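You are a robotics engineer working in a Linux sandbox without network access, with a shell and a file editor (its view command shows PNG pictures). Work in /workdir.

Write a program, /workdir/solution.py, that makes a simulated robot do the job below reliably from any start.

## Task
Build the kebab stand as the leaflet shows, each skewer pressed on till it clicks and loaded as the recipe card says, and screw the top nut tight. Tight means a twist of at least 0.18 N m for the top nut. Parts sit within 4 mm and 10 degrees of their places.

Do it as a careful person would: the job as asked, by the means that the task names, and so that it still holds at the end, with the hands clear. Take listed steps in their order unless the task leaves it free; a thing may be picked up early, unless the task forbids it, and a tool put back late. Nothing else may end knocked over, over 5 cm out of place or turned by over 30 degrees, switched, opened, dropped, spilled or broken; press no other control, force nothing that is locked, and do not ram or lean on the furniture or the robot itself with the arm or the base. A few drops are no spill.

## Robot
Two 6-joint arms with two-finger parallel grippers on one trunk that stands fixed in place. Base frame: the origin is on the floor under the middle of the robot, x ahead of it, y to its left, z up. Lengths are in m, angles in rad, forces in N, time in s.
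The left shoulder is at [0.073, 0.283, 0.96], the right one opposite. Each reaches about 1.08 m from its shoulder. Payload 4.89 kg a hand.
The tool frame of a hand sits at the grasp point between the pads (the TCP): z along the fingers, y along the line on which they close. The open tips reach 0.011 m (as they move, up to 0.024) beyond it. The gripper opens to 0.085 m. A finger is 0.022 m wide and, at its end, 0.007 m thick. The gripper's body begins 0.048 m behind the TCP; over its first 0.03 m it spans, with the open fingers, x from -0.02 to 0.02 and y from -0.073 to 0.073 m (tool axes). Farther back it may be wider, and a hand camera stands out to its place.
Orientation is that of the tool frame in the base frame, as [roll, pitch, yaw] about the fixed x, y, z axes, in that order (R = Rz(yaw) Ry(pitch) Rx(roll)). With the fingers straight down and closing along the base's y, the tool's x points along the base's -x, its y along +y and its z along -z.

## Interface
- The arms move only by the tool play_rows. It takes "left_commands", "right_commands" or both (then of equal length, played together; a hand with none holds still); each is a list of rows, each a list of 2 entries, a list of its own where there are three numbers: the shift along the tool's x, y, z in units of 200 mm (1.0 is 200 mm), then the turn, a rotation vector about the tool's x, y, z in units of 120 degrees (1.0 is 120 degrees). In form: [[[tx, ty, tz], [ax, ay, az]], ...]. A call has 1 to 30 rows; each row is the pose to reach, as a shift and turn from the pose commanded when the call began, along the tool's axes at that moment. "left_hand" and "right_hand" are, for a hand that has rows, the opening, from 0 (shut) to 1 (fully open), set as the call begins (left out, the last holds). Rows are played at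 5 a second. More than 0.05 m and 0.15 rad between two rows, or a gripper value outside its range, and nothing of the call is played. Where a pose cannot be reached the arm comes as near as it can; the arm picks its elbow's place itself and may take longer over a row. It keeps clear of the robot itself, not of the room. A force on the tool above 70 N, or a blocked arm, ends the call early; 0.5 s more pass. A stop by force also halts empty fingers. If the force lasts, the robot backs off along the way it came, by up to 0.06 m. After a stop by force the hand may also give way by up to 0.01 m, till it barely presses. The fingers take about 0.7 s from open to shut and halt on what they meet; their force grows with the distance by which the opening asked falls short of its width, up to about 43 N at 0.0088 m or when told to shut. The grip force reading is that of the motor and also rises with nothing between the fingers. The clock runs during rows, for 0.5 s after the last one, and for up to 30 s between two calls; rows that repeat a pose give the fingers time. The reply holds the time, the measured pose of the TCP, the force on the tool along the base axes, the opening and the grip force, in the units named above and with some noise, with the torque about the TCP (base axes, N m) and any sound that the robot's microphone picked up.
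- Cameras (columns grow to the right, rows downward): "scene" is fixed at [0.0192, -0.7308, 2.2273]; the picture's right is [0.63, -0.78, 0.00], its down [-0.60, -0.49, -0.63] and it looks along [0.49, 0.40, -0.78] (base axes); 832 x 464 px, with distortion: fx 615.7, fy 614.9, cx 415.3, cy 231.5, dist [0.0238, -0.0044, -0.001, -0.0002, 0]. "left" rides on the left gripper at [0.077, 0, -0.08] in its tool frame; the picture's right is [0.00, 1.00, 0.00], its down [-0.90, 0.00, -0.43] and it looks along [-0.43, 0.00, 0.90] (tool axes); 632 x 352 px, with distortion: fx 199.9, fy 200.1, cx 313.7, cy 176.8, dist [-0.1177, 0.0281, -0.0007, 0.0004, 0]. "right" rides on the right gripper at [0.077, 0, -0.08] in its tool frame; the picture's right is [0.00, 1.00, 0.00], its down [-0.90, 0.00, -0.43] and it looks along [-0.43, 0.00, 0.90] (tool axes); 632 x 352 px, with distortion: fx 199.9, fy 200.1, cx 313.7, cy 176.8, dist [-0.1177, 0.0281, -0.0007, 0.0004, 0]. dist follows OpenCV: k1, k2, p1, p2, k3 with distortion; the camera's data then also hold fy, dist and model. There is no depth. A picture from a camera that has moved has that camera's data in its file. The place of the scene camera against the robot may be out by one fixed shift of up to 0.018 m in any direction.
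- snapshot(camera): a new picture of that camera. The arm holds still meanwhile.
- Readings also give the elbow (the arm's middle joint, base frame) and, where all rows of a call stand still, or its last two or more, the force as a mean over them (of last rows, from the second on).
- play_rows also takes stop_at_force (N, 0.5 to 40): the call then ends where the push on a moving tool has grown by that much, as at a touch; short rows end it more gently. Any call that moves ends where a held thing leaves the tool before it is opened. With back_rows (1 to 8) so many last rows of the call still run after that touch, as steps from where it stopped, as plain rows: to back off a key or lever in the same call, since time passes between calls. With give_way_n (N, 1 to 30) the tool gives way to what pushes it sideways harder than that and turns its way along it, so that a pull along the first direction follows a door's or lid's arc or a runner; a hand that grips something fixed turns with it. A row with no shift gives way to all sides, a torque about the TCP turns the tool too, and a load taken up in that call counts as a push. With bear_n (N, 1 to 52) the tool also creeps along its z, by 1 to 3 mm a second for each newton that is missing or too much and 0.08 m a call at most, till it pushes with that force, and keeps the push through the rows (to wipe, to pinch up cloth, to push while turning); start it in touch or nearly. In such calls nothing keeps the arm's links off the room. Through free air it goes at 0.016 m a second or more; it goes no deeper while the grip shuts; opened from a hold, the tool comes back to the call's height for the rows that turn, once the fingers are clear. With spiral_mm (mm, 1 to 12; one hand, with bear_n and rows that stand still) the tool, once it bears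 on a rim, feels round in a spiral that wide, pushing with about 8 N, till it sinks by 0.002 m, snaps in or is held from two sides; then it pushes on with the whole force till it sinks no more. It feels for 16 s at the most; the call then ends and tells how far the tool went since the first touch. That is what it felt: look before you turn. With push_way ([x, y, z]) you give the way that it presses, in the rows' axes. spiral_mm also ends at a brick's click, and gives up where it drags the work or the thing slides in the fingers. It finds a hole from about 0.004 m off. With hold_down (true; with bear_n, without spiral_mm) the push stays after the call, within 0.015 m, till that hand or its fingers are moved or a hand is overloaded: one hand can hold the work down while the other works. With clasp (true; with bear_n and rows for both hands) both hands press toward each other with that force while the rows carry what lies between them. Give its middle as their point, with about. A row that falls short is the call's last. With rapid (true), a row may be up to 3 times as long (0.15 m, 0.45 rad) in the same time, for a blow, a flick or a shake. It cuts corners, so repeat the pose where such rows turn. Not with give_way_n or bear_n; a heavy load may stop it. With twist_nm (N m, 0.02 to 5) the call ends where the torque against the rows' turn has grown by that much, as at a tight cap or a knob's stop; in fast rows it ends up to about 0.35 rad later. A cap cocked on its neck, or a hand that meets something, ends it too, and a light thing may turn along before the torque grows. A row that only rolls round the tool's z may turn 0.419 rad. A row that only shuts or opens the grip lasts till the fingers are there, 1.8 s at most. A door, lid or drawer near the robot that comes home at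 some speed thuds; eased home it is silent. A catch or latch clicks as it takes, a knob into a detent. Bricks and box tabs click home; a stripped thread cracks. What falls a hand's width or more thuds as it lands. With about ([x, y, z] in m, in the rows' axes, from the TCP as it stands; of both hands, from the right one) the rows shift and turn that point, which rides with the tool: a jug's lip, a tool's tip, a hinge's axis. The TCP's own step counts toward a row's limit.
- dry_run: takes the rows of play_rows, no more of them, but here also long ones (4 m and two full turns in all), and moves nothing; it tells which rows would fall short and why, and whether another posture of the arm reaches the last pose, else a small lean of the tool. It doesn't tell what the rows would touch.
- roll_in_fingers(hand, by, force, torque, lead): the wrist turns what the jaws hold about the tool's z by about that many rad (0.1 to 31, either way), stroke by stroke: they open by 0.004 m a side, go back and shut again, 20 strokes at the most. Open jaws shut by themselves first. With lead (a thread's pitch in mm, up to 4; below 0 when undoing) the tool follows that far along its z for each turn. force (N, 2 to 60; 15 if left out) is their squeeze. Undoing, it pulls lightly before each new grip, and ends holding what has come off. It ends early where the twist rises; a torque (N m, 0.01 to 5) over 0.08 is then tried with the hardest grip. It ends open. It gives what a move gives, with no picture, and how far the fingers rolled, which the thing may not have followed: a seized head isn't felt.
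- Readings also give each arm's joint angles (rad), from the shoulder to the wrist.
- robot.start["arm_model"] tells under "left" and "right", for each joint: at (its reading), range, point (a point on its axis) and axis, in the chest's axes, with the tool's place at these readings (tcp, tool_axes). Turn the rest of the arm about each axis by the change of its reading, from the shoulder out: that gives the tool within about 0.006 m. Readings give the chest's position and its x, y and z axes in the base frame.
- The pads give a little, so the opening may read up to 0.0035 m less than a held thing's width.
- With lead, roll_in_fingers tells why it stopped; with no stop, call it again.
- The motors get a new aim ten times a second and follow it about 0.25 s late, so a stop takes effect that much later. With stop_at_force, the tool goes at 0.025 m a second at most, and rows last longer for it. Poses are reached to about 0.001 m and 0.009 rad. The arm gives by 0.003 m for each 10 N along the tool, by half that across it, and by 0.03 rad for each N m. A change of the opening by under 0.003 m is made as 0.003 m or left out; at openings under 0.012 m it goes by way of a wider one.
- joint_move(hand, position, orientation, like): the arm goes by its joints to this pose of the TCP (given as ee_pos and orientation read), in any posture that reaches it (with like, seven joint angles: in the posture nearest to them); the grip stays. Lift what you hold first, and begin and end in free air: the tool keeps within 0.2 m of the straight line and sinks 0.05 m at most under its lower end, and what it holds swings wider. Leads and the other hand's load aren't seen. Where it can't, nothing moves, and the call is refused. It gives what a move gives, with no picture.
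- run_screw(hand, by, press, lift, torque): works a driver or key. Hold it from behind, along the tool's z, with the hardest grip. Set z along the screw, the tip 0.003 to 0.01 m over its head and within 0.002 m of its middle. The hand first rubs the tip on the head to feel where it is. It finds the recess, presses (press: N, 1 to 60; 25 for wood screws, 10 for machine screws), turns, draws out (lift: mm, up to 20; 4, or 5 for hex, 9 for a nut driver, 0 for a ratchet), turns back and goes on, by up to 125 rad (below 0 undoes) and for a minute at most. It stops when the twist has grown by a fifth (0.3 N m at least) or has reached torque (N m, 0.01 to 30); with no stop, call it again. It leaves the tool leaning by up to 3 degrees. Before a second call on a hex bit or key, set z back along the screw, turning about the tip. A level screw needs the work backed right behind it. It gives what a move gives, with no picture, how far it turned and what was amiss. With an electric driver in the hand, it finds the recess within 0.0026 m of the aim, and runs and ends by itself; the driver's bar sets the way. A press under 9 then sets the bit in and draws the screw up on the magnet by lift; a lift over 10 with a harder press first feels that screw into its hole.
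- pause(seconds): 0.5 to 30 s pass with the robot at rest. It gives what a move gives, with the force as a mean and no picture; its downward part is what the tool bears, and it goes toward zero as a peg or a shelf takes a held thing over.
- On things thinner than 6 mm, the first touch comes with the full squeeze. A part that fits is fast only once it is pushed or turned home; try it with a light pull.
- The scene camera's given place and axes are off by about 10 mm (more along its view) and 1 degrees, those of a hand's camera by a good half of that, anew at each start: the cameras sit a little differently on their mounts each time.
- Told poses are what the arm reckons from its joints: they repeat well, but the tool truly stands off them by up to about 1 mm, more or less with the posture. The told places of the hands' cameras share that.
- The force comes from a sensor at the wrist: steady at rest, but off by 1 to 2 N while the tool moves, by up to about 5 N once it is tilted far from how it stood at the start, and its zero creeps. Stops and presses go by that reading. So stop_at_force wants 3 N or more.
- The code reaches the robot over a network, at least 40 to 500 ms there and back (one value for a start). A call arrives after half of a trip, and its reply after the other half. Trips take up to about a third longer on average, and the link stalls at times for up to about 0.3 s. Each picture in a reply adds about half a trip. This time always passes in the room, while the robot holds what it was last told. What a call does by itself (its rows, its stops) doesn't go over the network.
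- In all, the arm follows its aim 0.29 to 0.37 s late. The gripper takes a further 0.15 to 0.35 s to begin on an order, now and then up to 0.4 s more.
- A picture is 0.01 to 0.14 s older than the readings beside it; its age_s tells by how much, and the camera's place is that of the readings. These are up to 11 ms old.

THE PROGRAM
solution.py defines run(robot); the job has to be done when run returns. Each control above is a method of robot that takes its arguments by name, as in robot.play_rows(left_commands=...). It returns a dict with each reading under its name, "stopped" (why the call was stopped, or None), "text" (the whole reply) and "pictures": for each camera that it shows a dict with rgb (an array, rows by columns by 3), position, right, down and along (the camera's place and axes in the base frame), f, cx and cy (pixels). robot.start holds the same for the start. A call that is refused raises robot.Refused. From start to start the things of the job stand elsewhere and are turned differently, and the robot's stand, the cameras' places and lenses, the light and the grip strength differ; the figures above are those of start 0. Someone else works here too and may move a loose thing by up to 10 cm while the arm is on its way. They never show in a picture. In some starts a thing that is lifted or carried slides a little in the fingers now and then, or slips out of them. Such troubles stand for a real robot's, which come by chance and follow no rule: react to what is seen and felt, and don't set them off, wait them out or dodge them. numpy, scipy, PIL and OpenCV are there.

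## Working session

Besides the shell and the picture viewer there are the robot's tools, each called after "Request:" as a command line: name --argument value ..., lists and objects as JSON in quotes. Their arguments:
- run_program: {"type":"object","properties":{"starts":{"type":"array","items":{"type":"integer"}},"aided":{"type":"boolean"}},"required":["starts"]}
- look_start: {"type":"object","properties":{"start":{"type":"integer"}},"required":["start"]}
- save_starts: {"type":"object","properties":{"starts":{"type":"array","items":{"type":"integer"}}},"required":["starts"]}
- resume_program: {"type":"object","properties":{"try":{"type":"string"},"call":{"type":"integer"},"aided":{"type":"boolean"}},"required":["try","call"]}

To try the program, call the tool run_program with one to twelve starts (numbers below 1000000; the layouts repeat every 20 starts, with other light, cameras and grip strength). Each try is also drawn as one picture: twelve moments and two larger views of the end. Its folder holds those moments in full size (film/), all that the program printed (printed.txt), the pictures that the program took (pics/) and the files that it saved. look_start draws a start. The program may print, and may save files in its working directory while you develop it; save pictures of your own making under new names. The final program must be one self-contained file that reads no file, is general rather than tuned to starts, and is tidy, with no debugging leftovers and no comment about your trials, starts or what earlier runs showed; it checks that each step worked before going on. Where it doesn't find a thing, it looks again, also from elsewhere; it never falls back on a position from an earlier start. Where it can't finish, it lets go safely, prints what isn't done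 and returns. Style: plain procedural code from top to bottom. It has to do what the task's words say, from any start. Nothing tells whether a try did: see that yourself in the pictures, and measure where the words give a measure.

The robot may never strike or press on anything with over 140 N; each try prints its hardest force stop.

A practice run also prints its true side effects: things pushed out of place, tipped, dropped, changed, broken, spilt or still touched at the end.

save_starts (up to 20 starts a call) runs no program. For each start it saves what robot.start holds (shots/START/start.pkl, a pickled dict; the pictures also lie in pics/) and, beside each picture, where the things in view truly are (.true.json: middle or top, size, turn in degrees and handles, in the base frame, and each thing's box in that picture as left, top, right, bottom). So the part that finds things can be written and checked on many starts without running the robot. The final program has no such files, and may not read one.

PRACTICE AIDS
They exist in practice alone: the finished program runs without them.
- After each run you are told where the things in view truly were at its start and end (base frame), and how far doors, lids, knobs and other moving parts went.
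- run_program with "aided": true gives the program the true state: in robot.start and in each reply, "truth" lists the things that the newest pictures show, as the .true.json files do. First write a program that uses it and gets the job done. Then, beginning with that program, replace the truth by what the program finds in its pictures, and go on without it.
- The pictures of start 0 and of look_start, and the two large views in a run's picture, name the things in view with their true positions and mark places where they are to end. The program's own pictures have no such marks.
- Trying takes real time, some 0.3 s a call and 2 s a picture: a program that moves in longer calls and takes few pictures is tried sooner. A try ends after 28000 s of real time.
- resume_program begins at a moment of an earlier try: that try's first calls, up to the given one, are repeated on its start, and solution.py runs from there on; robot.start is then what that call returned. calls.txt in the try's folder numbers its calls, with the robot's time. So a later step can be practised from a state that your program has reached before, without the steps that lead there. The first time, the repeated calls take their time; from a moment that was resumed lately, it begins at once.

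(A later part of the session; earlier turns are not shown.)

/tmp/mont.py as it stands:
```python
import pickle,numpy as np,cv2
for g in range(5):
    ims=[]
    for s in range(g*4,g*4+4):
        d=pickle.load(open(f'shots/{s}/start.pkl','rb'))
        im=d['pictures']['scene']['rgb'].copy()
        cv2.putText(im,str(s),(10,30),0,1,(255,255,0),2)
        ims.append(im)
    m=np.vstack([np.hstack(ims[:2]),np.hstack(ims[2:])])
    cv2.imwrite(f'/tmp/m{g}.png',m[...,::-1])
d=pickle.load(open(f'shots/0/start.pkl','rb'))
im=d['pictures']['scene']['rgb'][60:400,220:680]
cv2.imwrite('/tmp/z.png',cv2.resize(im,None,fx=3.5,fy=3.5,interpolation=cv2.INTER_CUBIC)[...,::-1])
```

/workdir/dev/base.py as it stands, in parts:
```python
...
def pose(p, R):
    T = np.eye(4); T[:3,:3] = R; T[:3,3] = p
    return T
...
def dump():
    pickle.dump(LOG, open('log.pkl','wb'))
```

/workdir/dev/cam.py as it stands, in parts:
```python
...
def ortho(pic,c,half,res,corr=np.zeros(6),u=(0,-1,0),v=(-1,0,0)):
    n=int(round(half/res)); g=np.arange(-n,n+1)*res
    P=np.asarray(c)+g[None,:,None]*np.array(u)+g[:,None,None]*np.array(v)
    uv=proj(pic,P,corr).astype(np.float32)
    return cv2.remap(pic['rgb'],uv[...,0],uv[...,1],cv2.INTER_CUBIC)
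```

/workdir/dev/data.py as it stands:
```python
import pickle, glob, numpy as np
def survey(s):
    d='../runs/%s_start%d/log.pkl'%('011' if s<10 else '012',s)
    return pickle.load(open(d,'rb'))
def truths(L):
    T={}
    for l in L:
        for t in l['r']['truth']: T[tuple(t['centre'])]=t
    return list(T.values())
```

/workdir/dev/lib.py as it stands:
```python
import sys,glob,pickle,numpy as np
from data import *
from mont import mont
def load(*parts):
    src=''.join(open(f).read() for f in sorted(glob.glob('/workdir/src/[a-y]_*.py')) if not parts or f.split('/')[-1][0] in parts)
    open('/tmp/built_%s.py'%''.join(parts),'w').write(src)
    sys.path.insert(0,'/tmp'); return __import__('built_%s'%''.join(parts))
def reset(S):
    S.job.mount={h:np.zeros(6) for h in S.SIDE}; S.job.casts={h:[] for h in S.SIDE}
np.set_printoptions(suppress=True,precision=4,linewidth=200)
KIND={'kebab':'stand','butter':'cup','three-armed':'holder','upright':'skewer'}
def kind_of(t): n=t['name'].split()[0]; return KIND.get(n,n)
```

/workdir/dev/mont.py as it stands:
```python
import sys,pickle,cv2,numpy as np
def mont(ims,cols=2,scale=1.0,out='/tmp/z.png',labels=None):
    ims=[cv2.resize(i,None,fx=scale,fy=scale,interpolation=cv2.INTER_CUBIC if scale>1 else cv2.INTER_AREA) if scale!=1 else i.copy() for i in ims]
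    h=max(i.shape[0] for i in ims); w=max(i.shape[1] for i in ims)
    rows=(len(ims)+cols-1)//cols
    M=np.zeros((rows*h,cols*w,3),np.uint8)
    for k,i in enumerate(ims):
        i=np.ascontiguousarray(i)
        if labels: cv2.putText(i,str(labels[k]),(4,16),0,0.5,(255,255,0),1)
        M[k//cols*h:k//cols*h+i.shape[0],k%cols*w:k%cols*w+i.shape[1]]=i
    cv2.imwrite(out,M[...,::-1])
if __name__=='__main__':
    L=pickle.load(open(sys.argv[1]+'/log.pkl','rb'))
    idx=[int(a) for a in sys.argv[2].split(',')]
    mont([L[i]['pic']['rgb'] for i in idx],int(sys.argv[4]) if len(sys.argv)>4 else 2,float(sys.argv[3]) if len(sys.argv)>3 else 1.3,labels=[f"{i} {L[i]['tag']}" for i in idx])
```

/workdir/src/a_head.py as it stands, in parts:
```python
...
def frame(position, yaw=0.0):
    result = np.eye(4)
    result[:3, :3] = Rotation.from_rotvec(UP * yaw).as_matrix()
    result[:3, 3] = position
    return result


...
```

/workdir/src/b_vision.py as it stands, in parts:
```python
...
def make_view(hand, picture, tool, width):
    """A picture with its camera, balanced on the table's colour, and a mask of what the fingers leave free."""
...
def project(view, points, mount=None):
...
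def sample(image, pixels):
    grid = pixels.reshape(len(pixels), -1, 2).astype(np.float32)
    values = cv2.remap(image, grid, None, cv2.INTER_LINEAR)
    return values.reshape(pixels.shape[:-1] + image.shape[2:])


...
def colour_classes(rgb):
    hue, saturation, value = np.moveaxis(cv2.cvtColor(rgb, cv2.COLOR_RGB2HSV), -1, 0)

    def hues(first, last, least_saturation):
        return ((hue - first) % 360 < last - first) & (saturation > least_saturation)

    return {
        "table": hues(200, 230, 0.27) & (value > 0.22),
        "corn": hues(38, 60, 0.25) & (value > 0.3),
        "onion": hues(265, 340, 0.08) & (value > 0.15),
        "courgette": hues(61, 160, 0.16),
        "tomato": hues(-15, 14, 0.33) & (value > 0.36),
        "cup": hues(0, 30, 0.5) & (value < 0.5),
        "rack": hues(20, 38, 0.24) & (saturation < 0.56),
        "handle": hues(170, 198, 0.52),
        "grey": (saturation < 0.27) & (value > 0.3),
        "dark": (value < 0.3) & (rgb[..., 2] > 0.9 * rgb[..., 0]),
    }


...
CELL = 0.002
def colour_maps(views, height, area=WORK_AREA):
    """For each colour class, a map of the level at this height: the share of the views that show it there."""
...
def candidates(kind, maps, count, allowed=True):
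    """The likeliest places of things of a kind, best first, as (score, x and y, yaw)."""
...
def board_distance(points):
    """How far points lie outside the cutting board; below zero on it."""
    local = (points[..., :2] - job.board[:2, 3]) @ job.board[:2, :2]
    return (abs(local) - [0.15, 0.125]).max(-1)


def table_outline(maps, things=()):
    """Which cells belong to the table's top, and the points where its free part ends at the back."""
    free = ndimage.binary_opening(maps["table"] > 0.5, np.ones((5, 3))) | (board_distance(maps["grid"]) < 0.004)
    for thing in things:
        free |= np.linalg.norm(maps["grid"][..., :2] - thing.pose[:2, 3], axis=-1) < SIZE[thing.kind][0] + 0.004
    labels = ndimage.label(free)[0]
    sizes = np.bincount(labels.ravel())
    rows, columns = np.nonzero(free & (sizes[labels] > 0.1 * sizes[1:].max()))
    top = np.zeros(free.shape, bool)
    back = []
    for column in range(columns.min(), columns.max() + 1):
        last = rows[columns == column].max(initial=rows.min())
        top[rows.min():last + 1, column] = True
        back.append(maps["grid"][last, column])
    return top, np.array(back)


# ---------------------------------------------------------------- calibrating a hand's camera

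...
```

View /tmp/z.png

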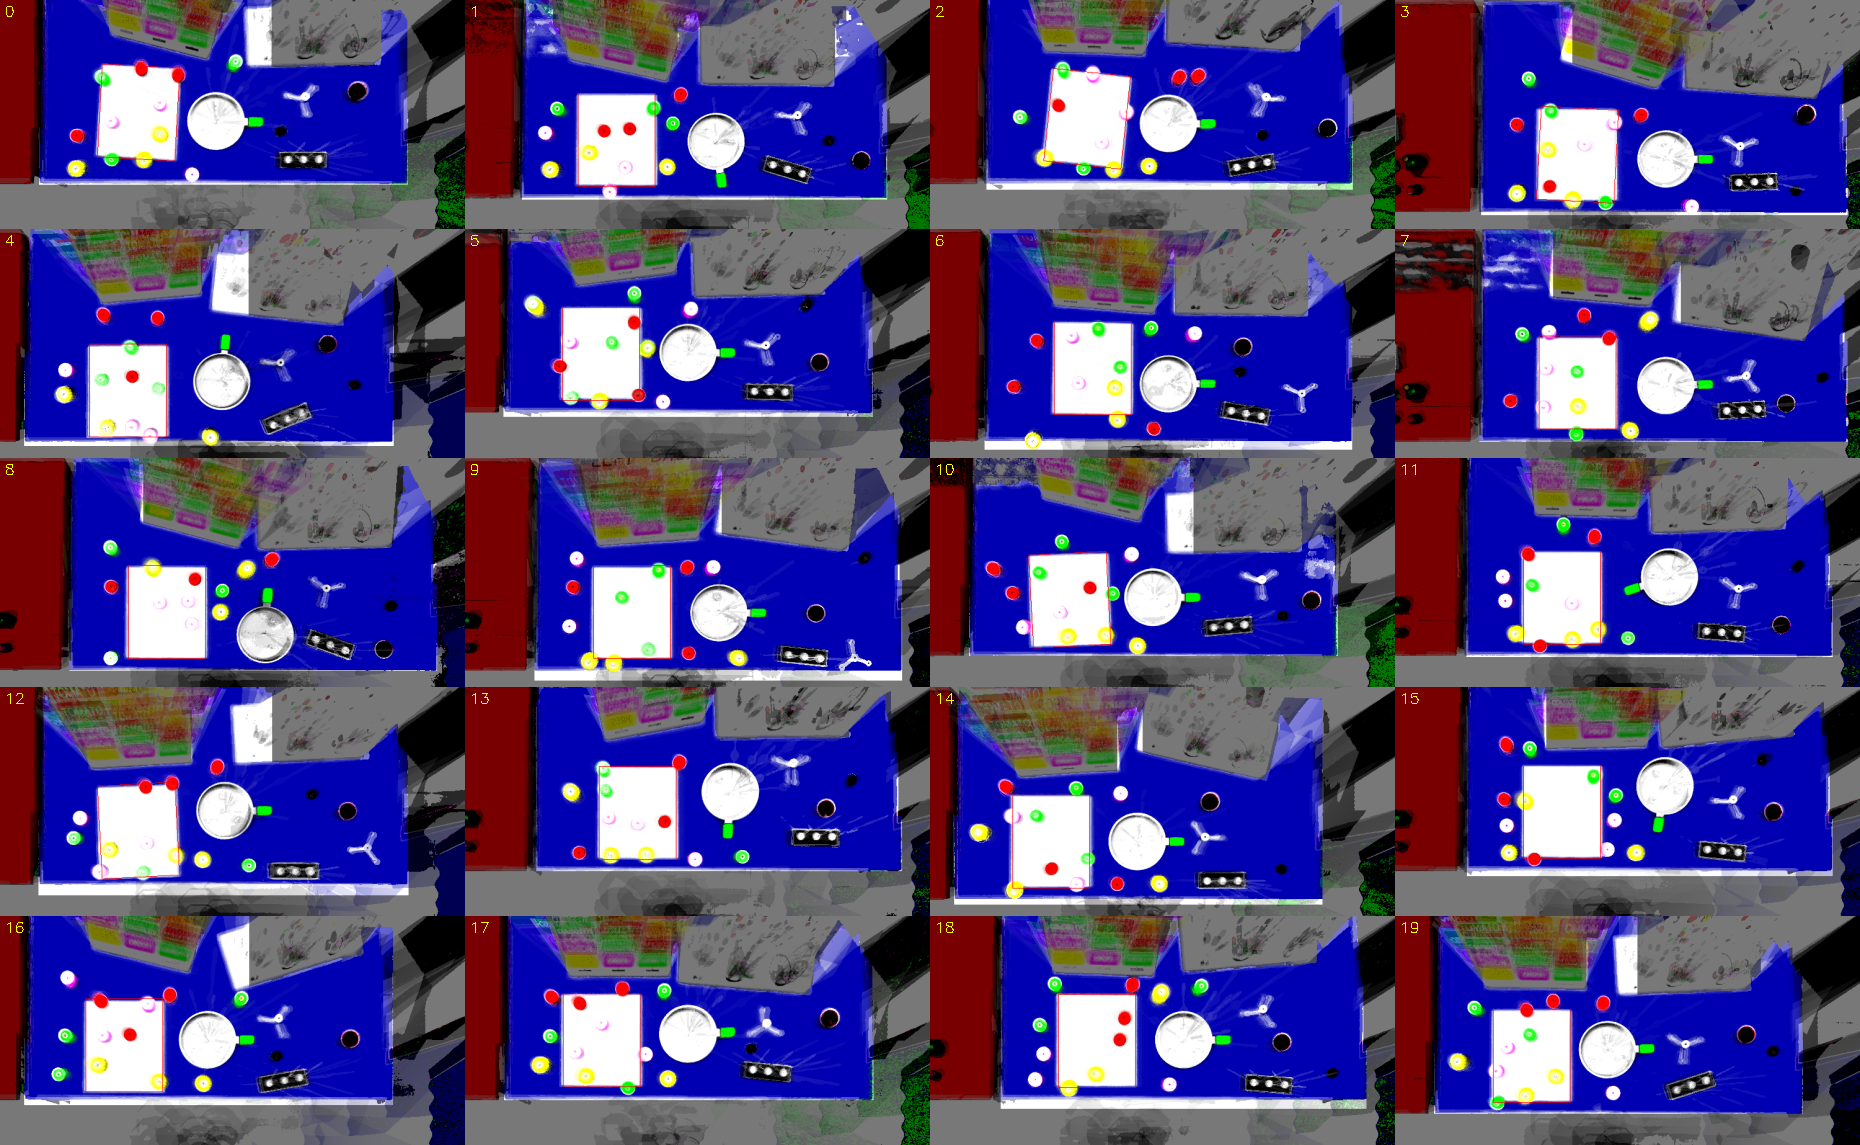

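```bash
cd /workdir; cat dev/e5.py | head -50; grep -h -o "\['stopped[^]]*\]" runs/00[5-9]*/printed.txt runs/010*/printed.txt | cut -c1-330 | sort | uniq -c | sort -rn | head -14; grep -h -i "snap'\|heard\|left the tool" runs/00[5-9]*/printed.txt runs/010*/printed.txt | grep -v '^snap' | cut -c1-420 | head -8; head -c 900 runs/010_start10/calls.txt
```

```text
def run(robot):
    init(robot)
    h='right'
    goto('left',[0.6,0.35,1.05],ori(0))
    c=np.array([0.79,-0.0205])
    for sk,ang,yaw in (([0.692,-0.215],0,35),([0.6964,-0.265],120,-25),([0.7008,-0.315],-120,25)):
        goto(h,[*sk,0.95],ori(0),grip=0.25)
        goto(h,[*sk,0.832],ori(0))
        stay(h,1,grip=0.0)
        goto(h,[*sk,0.85],ori(0),step=0.01); 
        goto(h,[*sk,0.96],ori(0))
        a=np.radians(ang); p=c+0.052*np.array([np.cos(a),np.sin(a)])
        R=ori(np.radians(yaw))
        if ang==-120: goto(h,[*p,0.96],R)
        else:
            goto(h,[*sk,1.01],ori(0)); goto(h,[*p,1.01],R)
        goto(h,[*p,0.852],R); snap(h,'over2')
        r=goto(h,[*p,0.825],R,step=0.003,hold=0,stop_at_force=4); show(r,h)
        for f in (10,20,30,40,50):
            r=stay(h,6,bear_n=f)
            if 'heard' in r: break
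        up(h,0.002)
        stay(h,1,grip=0.25)
        up(h,0.12)
        post(h); truth(h,'upright')
    for fp,ang,yaw,off in (([0.634,0.029],-120,25,0.0),([0.669,0.131],-120,25,0.002)):
        zb=0.74 if off==0 else 0.748
        goto(h,[*fp,0.97],ori(0),grip=0.75)
        goto(h,[*fp,zb+0.028],ori(0))
        stay(h,1,grip=0.045/0.085); stay(h,2)
        goto(h,[*fp,0.97],ori(0)); snap(h,'held')
        a=np.radians(ang); p=c+0.052*np.array([np.cos(a),np.sin(a)])+[off,0]
        R=ori(np.radians(yaw))
        goto(h,[*p,0.97],R); goto(h,[*p,0.915],R); snap(h,'over')
        r=goto(h,[*p,0.838],R,step=0.005,hold=0,stop_at_force=4); show(r,h); snap(h,'on')
        stay(h,3,grip=0.7)
        up(h,0.12); truth(h,'corn'); post(h)
    dump()
      2 ['stopped in row 7 (right hand): the force on the tool changed']
      2 ['stopped in row 6 (right hand): the force on the tool changed']
      2 ['stopped in row 4 (right hand): the force on the tool changed']
      1 ['stopped in row 5 (right hand): the force on the tool changed']
      1 ['stopped in row 13 (right hand): the force on the tool change']
      1 ['stopped in row 11 (right hand): the force on the tool change']
    44.1 [0.7656, -0.0645, 0.8335] [-3.138, 0.019, -2.089] F [-6.8, -2.3, 39.7] T [0.33, 0.17, -0.01] w 0.0048 31.1 | stopped: None {'heard': 'snap'}
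      TEXT ['heard: snap']
    59.9 [0.7635, 0.0253, 0.8375] [3.141, -0.002, 2.707] F [-3.5, 1.1, 19.6] T [0.0, 0.15, 0.01] w 0.0048 31.0 ['heard: snap']
    90.8 [0.7638, -0.0655, 0.8333] [3.14, 0.015, -2.702] F [-9.7, -4.9, 28.8] T [0.17, -0.18, 0.01] w 0.0048 31.3 ['heard: snap']
goto right [ 0.852 -0.359  0.96 ] err mm [-1.000e-01  7.000e-01 -1.028e+02] rot mrad [ 0.7 -0.9  0.3] F [0.0, 0.2, -0.2] w 0.0 18.7 stop stopped in row 3 (right hand): the held thing left the tool; the commanded pose is now the measured one t 161.2 real 2.3 []
goto right [ 0.779 -0.531  0.96 ] err mm [-0.2  0.9  0.7] rot mrad [-5.6 -4.  -3.6] F [0.2, -0.3, 0.5] w 0.0484 0.0 stop stopped in row 6 (right hand): the held thing left the tool; the commanded pose is now the measured one t 186.9 real 2.5 []
1 1.4 s play_rows
2 3.8 s play_rows
3 5.5 s play_rows
4 7.1 s play_rows
5 8.6 s play_rows
6 10.4 s play_rows
7 11.9 s play_rows
8 14.3 s play_rows
9 16.3 s play_rows
10 16.8 s snapshot
11 18.7 s play_rows
12 20.9 s play_rows
13 23.0 s play_rows
14 25.2 s play_rows
15 27.4 s play_rows
16 29.6 s play_rows
17 30.9 s play_rows
18 33.2 s play_rows
19 35.5 s play_rows
20 35.9 s snapshot
21 36.5 s snapshot
22 39.5 s play_rows
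23 41.3 s play_rows
24 42.9 s play_rows
25 44.4 s play_rows
26 46.2 s play_rows
27 47.7 s play_rows
28 50.6 s play_rows
29 52.6 s play_rows
30 52.9 s snapshot
31 55.5 s play_rows
32 57.7 s play_rows
33 59.9 s play_rows
34 61.3 s play_rows
35 63.3 s play_rows
36 65.7 s play_rows
37 66.0 s snapshot
38 66.6 s snapshot
39 69.9 s play_rows
40 71.7 s play_rows
41 73.5 s play_rows
42 75.0 s play_rows
43 76.8 s play_rows
44 79.6 s play_rows
45 81.4 s play_rows
46 81.7 s snapshot
4
```

```bash
cd /workdir/src; python - <<'EOF'
s=open('b_vision.py').read()
a=s.index('def table_outline'); b=s.index('# ---------------------------------------------------------------- calibrating')
s=s[:a]+'''def find_table(maps, things=()):
    """Note the cutting board, the table's front and side edges, and the line where the signs stand on it."""
    _, place, yaw = candidates("board", maps, 1)[0]
    job.board = frame([*place, TABLE], yaw)
    grid = maps["grid"]
    blue = ndimage.binary_opening(maps["table"] > 0.5, np.ones((5, 3)))
    labels = ndimage.label(blue)[0]
    blue = labels == 1 + np.bincount(labels.ravel())[1:].argmax()
    columns = np.flatnonzero(blue.sum(0) > 0.12 / CELL)
    job.table = (np.median(grid[blue.argmax(0)[columns], 0, 0]), grid[0, columns[0], 1], grid[0, columns[-1], 1])
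    free = (maps["table"] > 0.35) | (board_distance(grid) < 0.01) | (table_margin(grid) < 0.01)
    for thing in things:
        free |= np.linalg.norm(grid[..., :2] - thing.pose[:2, 3], axis=-1) < SIZE[thing.kind][0] + 0.004
    labels = ndimage.label(ndimage.binary_opening(~free, np.ones((15, 15))))[0]
    signs = np.isin(labels, labels[-1]) & (labels > 0)
    signs[-1] = True
    job.signs = grid[signs.argmax(0), np.arange(grid.shape[1])]


def table_margin(points):
    """How far points lie within the table's front and side edges."""
    front, right, left = job.table
    return np.minimum(points[..., 0] - front, np.minimum(points[..., 1] - right, left - points[..., 1]))


def sign_margin(points):
    """How far points lie in front of the signs."""
    return np.interp(points[..., 1], job.signs[:, 1], job.signs[:, 0]) - points[..., 0]


def on_table(points):
    return (table_margin(points) > -0.005) & (sign_margin(points) > 0)


'''+s[b:]
s=s.replace('''"table": hues(200, 230, 0.27) & (value > 0.22),''','''"table": hues(200, 230, 0.27) & (value > 0.22) | hues(185, 230, 0.14) & (value > 0.7),''')
open('b_vision.py','w').write(s)
EOF
cd ../dev; cat > v1.py <<'EOF'
from lib import *
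import time,cv2
from types import SimpleNamespace as NS
S=load('a','b')
ims=[]
for s in [int(a) for a in sys.argv[1:]] or range(20):
    reset(S); L=survey(s); T=truths(L); t0=time.time()
    S.job.mount=pickle.load(open('/tmp/mount%d.pkl'%s,'rb'))[0]
    V=[S.make_view(l['cam'],l['pic'],l['T'],0.085) for l in L]
    maps=S.colour_maps(V,0.76); low=S.colour_maps(V,0.743); out=[]
    S.find_table(low)
    things=[]
    for k in S.FOODS+('stand','rack','holder','cup','nut'):
        n=3 if k in S.FOODS else 1
        c=S.candidates(k,low if k=='holder' else maps,n+1,S.on_table(maps['grid']))
        tr=[t for t in T if kind_of(t)==k]
        for sc,p,y in c[:n]:
            things.append(NS(kind=k,pose=S.frame([*p,0.744 if k in S.FOODS else 0.74],y)))
            if tr and min(np.hypot(*(t['centre'][:2]-p)) for t in tr)>{'stand':0.04,'holder':0.02}.get(k,0.015): print('   MISS',k,p)
        out.append('%s %.2f/%.2f'%(k[:3],c[n-1][0],c[n][0]))
    print(s,' '.join(out),'t %.1f'%(time.time()-t0),np.round(S.job.table,3))
    S.find_table(low,things)
    pickle.dump((S.job.mount,things,S.job.signs,S.job.board,S.job.table),open('/tmp/mount%d.pkl'%s,'wb'))
    maps=low; top=S.on_table(maps['grid'])
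    im=np.stack([maps['grey']+maps['tomato']+maps['corn']+maps['onion'],maps['grey']+maps['corn']+maps['courgette']+maps['handle'],maps['table']*0.7+maps['grey']+maps['onion']],-1).clip(0,1)*(120+135*top[...,None])
    im[abs(S.board_distance(maps['grid']))<0.001]=(255,0,0)
    ims.append(im[::-1,::-1].astype(np.uint8))
mont(ims,5,0.45,labels=list(range(20)))
# card
S.job.mount=pickle.load(open('/tmp/mount18.pkl','rb'))[0]; l=survey(18)[12]; v=S.make_view('left',l['pic'],l['T'],0.085)
sg=pickle.load(open('/tmp/mount18.pkl','rb'))[2]; x0=np.interp(0.13,sg[:,1],sg[:,0]); print(x0)
h=np.arange(0.3,-0.02,-0.0005); y=np.arange(0.35,-0.1,-0.0005)
P=np.stack(np.broadcast_arrays(x0+0.5*h[:,None],y[None],0.74+0.866*h[:,None]),-1)
cv2.imwrite('/tmp/card.png',(S.sample(v.rgb,S.project(v,P))*255).clip(0,255).astype(np.uint8)[...,::-1])
EOF
python v1.py 2>&1 | tail -70
```

```text
0 cor 0.89/0.23 oni 0.91/0.08 cou 0.95/0.01 tom 0.90/0.03 sta 0.92/0.42 rac 0.68/0.58 hol 0.93/0.45 cup 0.65/0.19 nut 0.93/0.44 t 5.7 [ 0.654 -0.618  0.576]
1 cor 0.90/0.13 oni 0.87/0.13 cou 0.91/0.09 tom 0.93/0.07 sta 0.92/0.44 rac 0.69/0.57 hol 0.90/0.41 cup 0.74/0.11 nut 0.93/0.28 t 5.6 [ 0.602 -0.666  0.526]
2 cor 0.90/0.22 oni 0.98/0.05 cou 0.94/0.00 tom 0.91/0.02 sta 0.91/0.40 rac 0.69/0.58 hol 0.94/0.45 cup 0.66/0.31 nut 0.93/0.37 t 5.5 [ 0.654 -0.67   0.528]
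3 cor 0.81/0.12 oni 0.90/0.11 cou 0.94/0.08 tom 0.87/0.06 sta 0.94/0.42 rac 0.69/0.58 hol 0.91/0.43 cup 0.77/0.39 nut 0.89/0.37 t 5.6 [ 0.554 -0.768  0.426]
4 cor 0.61/0.13 oni 0.85/0.22 cou 0.80/0.10 tom 0.90/0.20 sta 0.93/0.45 rac 0.64/0.52 hol 0.69/0.34 cup 0.73/0.17 nut 0.80/0.33 t 5.5 [ 0.552 -0.572  0.628]
5 cor 0.58/0.18 oni 0.55/0.08 cou 0.86/0.28 tom 0.74/0.13 sta 0.91/0.41 rac 0.68/0.57 hol 0.90/0.47 cup 0.72/0.11 nut 0.68/0.33 t 5.4 [ 0.654 -0.618  0.578]
6 cor 0.72/0.10 oni 0.91/0.09 cou 0.89/0.07 tom 0.82/0.15 sta 0.88/0.39 rac 0.69/0.58 hol 0.85/0.42 cup 0.70/0.19 nut 0.89/0.35 t 5.5 [ 0.554 -0.668  0.526]
7 cor 0.86/0.18 oni 0.91/0.09 cou 0.96/0.07 tom 0.88/0.09 sta 0.88/0.42 rac 0.69/0.59 hol 0.92/0.58 cup 0.69/0.25 nut 0.96/0.36 t 5.6 [ 0.554 -0.77   0.426]
8 cor 0.80/0.13 oni 0.86/0.12 cou 0.65/0.06 tom 0.81/0.01 sta 0.91/0.46 rac 0.67/0.55 hol 0.70/0.50 cup 0.49/0.20 nut 0.68/0.40 t 5.8 [ 0.554 -0.718  0.478]
9 cor 0.89/0.11 oni 0.88/0.10 cou 0.76/0.02 tom 0.86/0.07 sta 0.91/0.38 rac 0.67/0.58 hol 0.68/0.39 cup 0.75/0.14 nut 0.91/0.47 t 5.9 [ 0.554 -0.716  0.476]
10 cor 0.88/0.13 oni 0.91/0.12 cou 0.94/0.01 tom 0.87/0.06 sta 0.94/0.40 rac 0.67/0.57 hol 0.94/0.75 cup 0.73/0.19 nut 0.92/0.37 t 5.9 [ 0.604 -0.618  0.576]
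11 cor 0.85/0.11 oni 0.88/0.08 cou 0.91/0.02 tom 0.95/0.02 sta 0.92/0.43 rac 0.67/0.55 hol 0.90/0.42 cup 0.79/0.21 nut 0.79/0.40 t 6.0 [ 0.604 -0.72   0.476]
12 cor 0.72/0.09 oni 0.90/0.14 cou 0.70/0.08 tom 0.93/0.01 sta 0.94/0.41 rac 0.64/0.55 hol 0.81/0.40 cup 0.69/0.19 nut 0.90/0.29 t 5.9 [ 0.604 -0.62   0.578]
13 cor 0.80/0.17 oni 0.89/0.10 cou 0.92/0.06 tom 0.83/0.14 sta 0.91/0.46 rac 0.68/0.58 hol 0.87/0.49 cup 0.66/0.22 nut 0.84/0.38 t 5.9 [ 0.652 -0.714  0.478]
14 cor 0.88/0.17 oni 0.90/0.10 cou 0.94/0.07 tom 0.90/0.05 sta 0.96/0.41 rac 0.68/0.55 hol 0.92/0.45 cup 0.63/0.17 nut 0.94/0.29 t 5.8 [ 0.554 -0.568  0.628]
15 cor 0.86/0.10 oni 0.89/0.10 cou 0.89/0.06 tom 0.90/0.04 sta 0.92/0.47 rac 0.69/0.57 hol 0.92/0.49 cup 0.73/0.28 nut 0.82/0.34 t 5.8 [ 0.65  -0.718  0.474]
16 cor 0.86/0.22 oni 0.93/0.08 cou 0.77/0.05 tom 0.95/0.12 sta 0.95/0.42 rac 0.67/0.55 hol 0.93/0.47 cup 0.73/0.15 nut 0.77/0.39 t 6.0 [ 0.654 -0.57   0.624]
17 cor 0.92/0.14 oni 0.96/0.10 cou 0.94/0.10 tom 0.93/0.05 sta 0.91/0.46 rac 0.68/0.57 hol 0.91/0.45 cup 0.54/0.20 nut 0.88/0.44 t 6.0 [ 0.654 -0.618  0.578]
   MISS corn [ 0.958 -0.03 ]
   MISS corn [ 1.202 -0.074]
   MISS onion [ 1.226 -0.094]
   MISS onion [ 1.236 -0.06 ]
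   MISS courgette [1.096 0.034]
   MISS courgette [ 1.086 -0.69 ]
   MISS tomato [1.142 0.03 ]
   MISS tomato [ 0.83  -0.444]
18 cor 0.12/0.05 oni 0.05/0.03 cou 0.01/0.01 tom 0.04/0.03 sta 0.90/0.40 rac 0.70/0.59 hol 0.90/0.43 cup 0.64/0.09 nut 0.94/0.38 t 6.0 [ 0.652 -0.716  0.03 ]
19 cor 0.82/0.14 oni 0.88/0.23 cou 0.91/0.07 tom 0.93/0.11 sta 0.93/0.42 rac 0.66/0.55 hol 0.88/0.40 cup 0.76/0.18 nut 0.92/0.34 t 5.8 [ 0.604 -0.618  0.576]
1.2380000000000007
```

View /tmp/z.png

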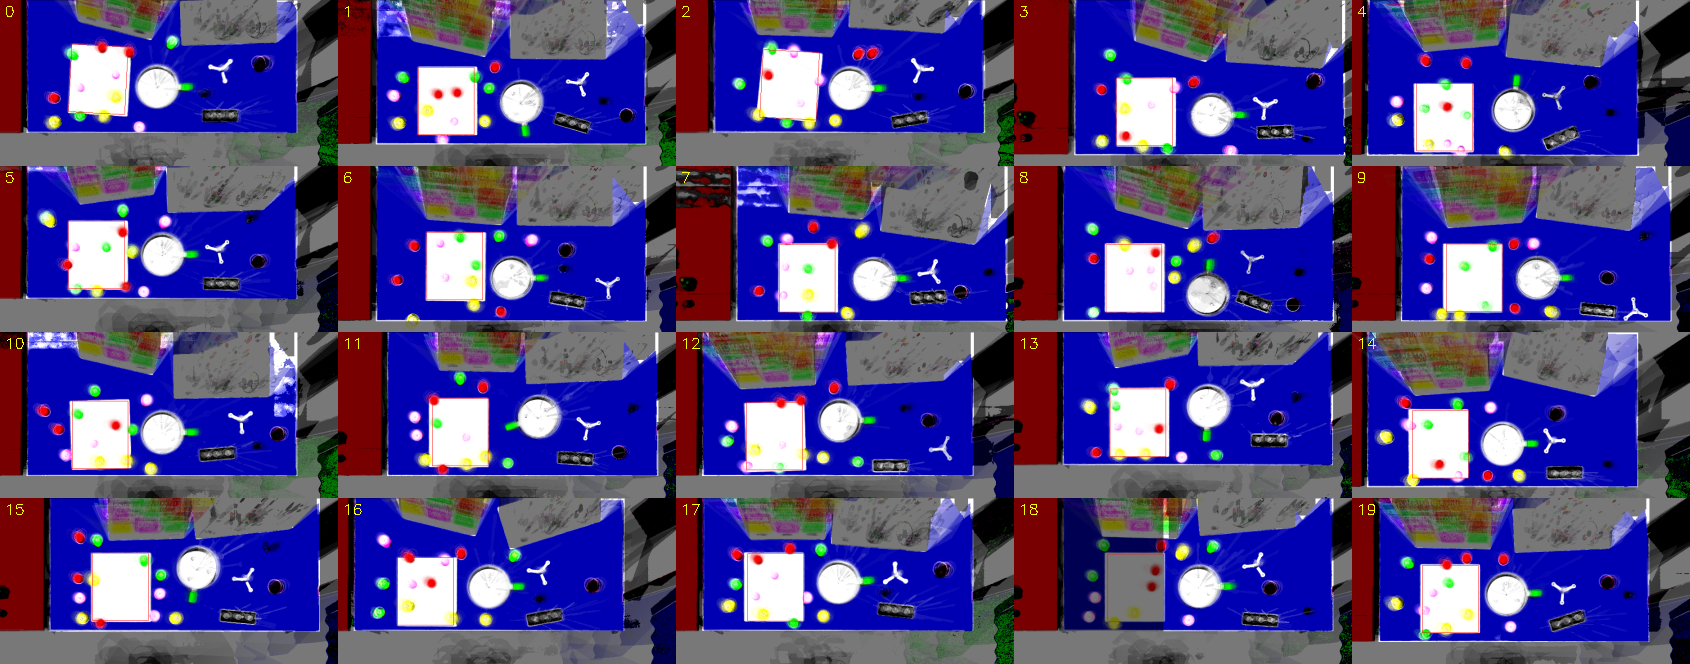

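View /tmp/card.png

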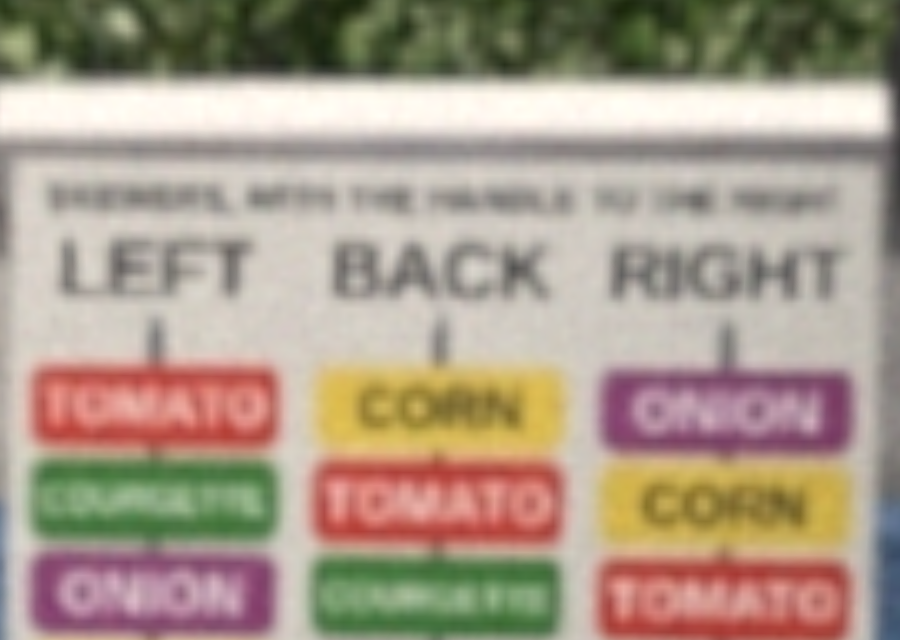

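```bash
cd /workdir/src; python - <<'EOF'
s=open('b_vision.py').read()
s=s.replace('''    blue = ndimage.binary_opening(maps["table"] > 0.5, np.ones((5, 3)))
    labels = ndimage.label(blue)[0]
    blue = labels ==''','''    labels = ndimage.label(ndimage.binary_opening(maps["table"] > 0.5, np.ones((5, 3))) | (board_distance(grid) < 0.005))[0]
    blue = labels ==''')
open('b_vision.py','w').write(s)
EOF
cd ../dev; python v1.py 18 2>&1 | tail -3; python -c "
import cv2;i=cv2.imread('/tmp/card.png');cv2.imwrite('/tmp/card.png',cv2.resize(i,None,fx=0.5,fy=0.5,interpolation=cv2.INTER_AREA))"
```

```text
18 cor 0.89/0.18 oni 0.90/0.07 cou 0.91/0.04 tom 0.94/0.04 sta 0.90/0.40 rac 0.70/0.59 hol 0.90/0.43 cup 0.64/0.11 nut 0.94/0.38 t 6.0 [ 0.652 -0.716  0.478]
1.0640000000000005
```

View /tmp/card.png

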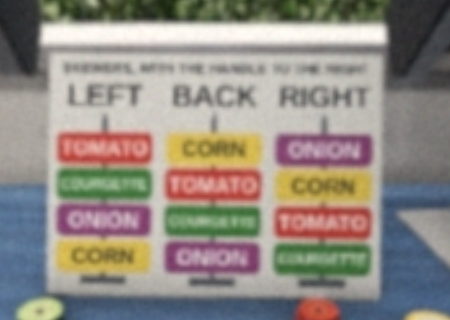

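```bash
cd /workdir/dev; cat > n1.py <<'EOF'
from lib import *
import cv2
S=load('a','b'); reset(S); S.job.mount['right']=np.array([-0.0054,-0.0018,0.0006,-0.0097,0.0049,-0.0021])
A=pickle.load(open('../runs/004_start10/log.pkl','rb')); D=pickle.load(open('../runs/009_start10/log.pkl','rb'))
from cam import ortho
c=S.job.mount['right']
def o(l,P,half,res,g=1.0):
    i=ortho(l['pic'],P,half,res,c); i=np.clip(i*g,0,255).astype(np.uint8); n=i.shape[0]//2
    for k in range(-10,11):
        d=int(round(k*0.005/res))
        if abs(d)<n: i[n+d,n-2:n+3]=(255,255,0); i[n-2:n+3,n+d]=(255,255,0)
    return i
a=np.radians(-25+90); hub=np.array([0.852,-0.359])-0.013*np.array([np.cos(a),np.sin(a)])
ims=[o(A[4],[0.735,-0.407,0.768],0.03,0.00015,2.0),o(A[2],[0.735,-0.407,0.768],0.03,0.00015,2.0),o(A[5],[*hub,0.743],0.07,0.00035),
 o(D[3],[0.79,-0.0205-0.125,0.762],0.04,0.0002),o(D[9],[0.79,-0.0205-0.125,0.762],0.04,0.0002),o(A[7],[0.79,-0.0205-0.125,0.762],0.04,0.0002)]
mont(ims,3,1.0)
EOF
python n1.py
```

```text
(no output)
```

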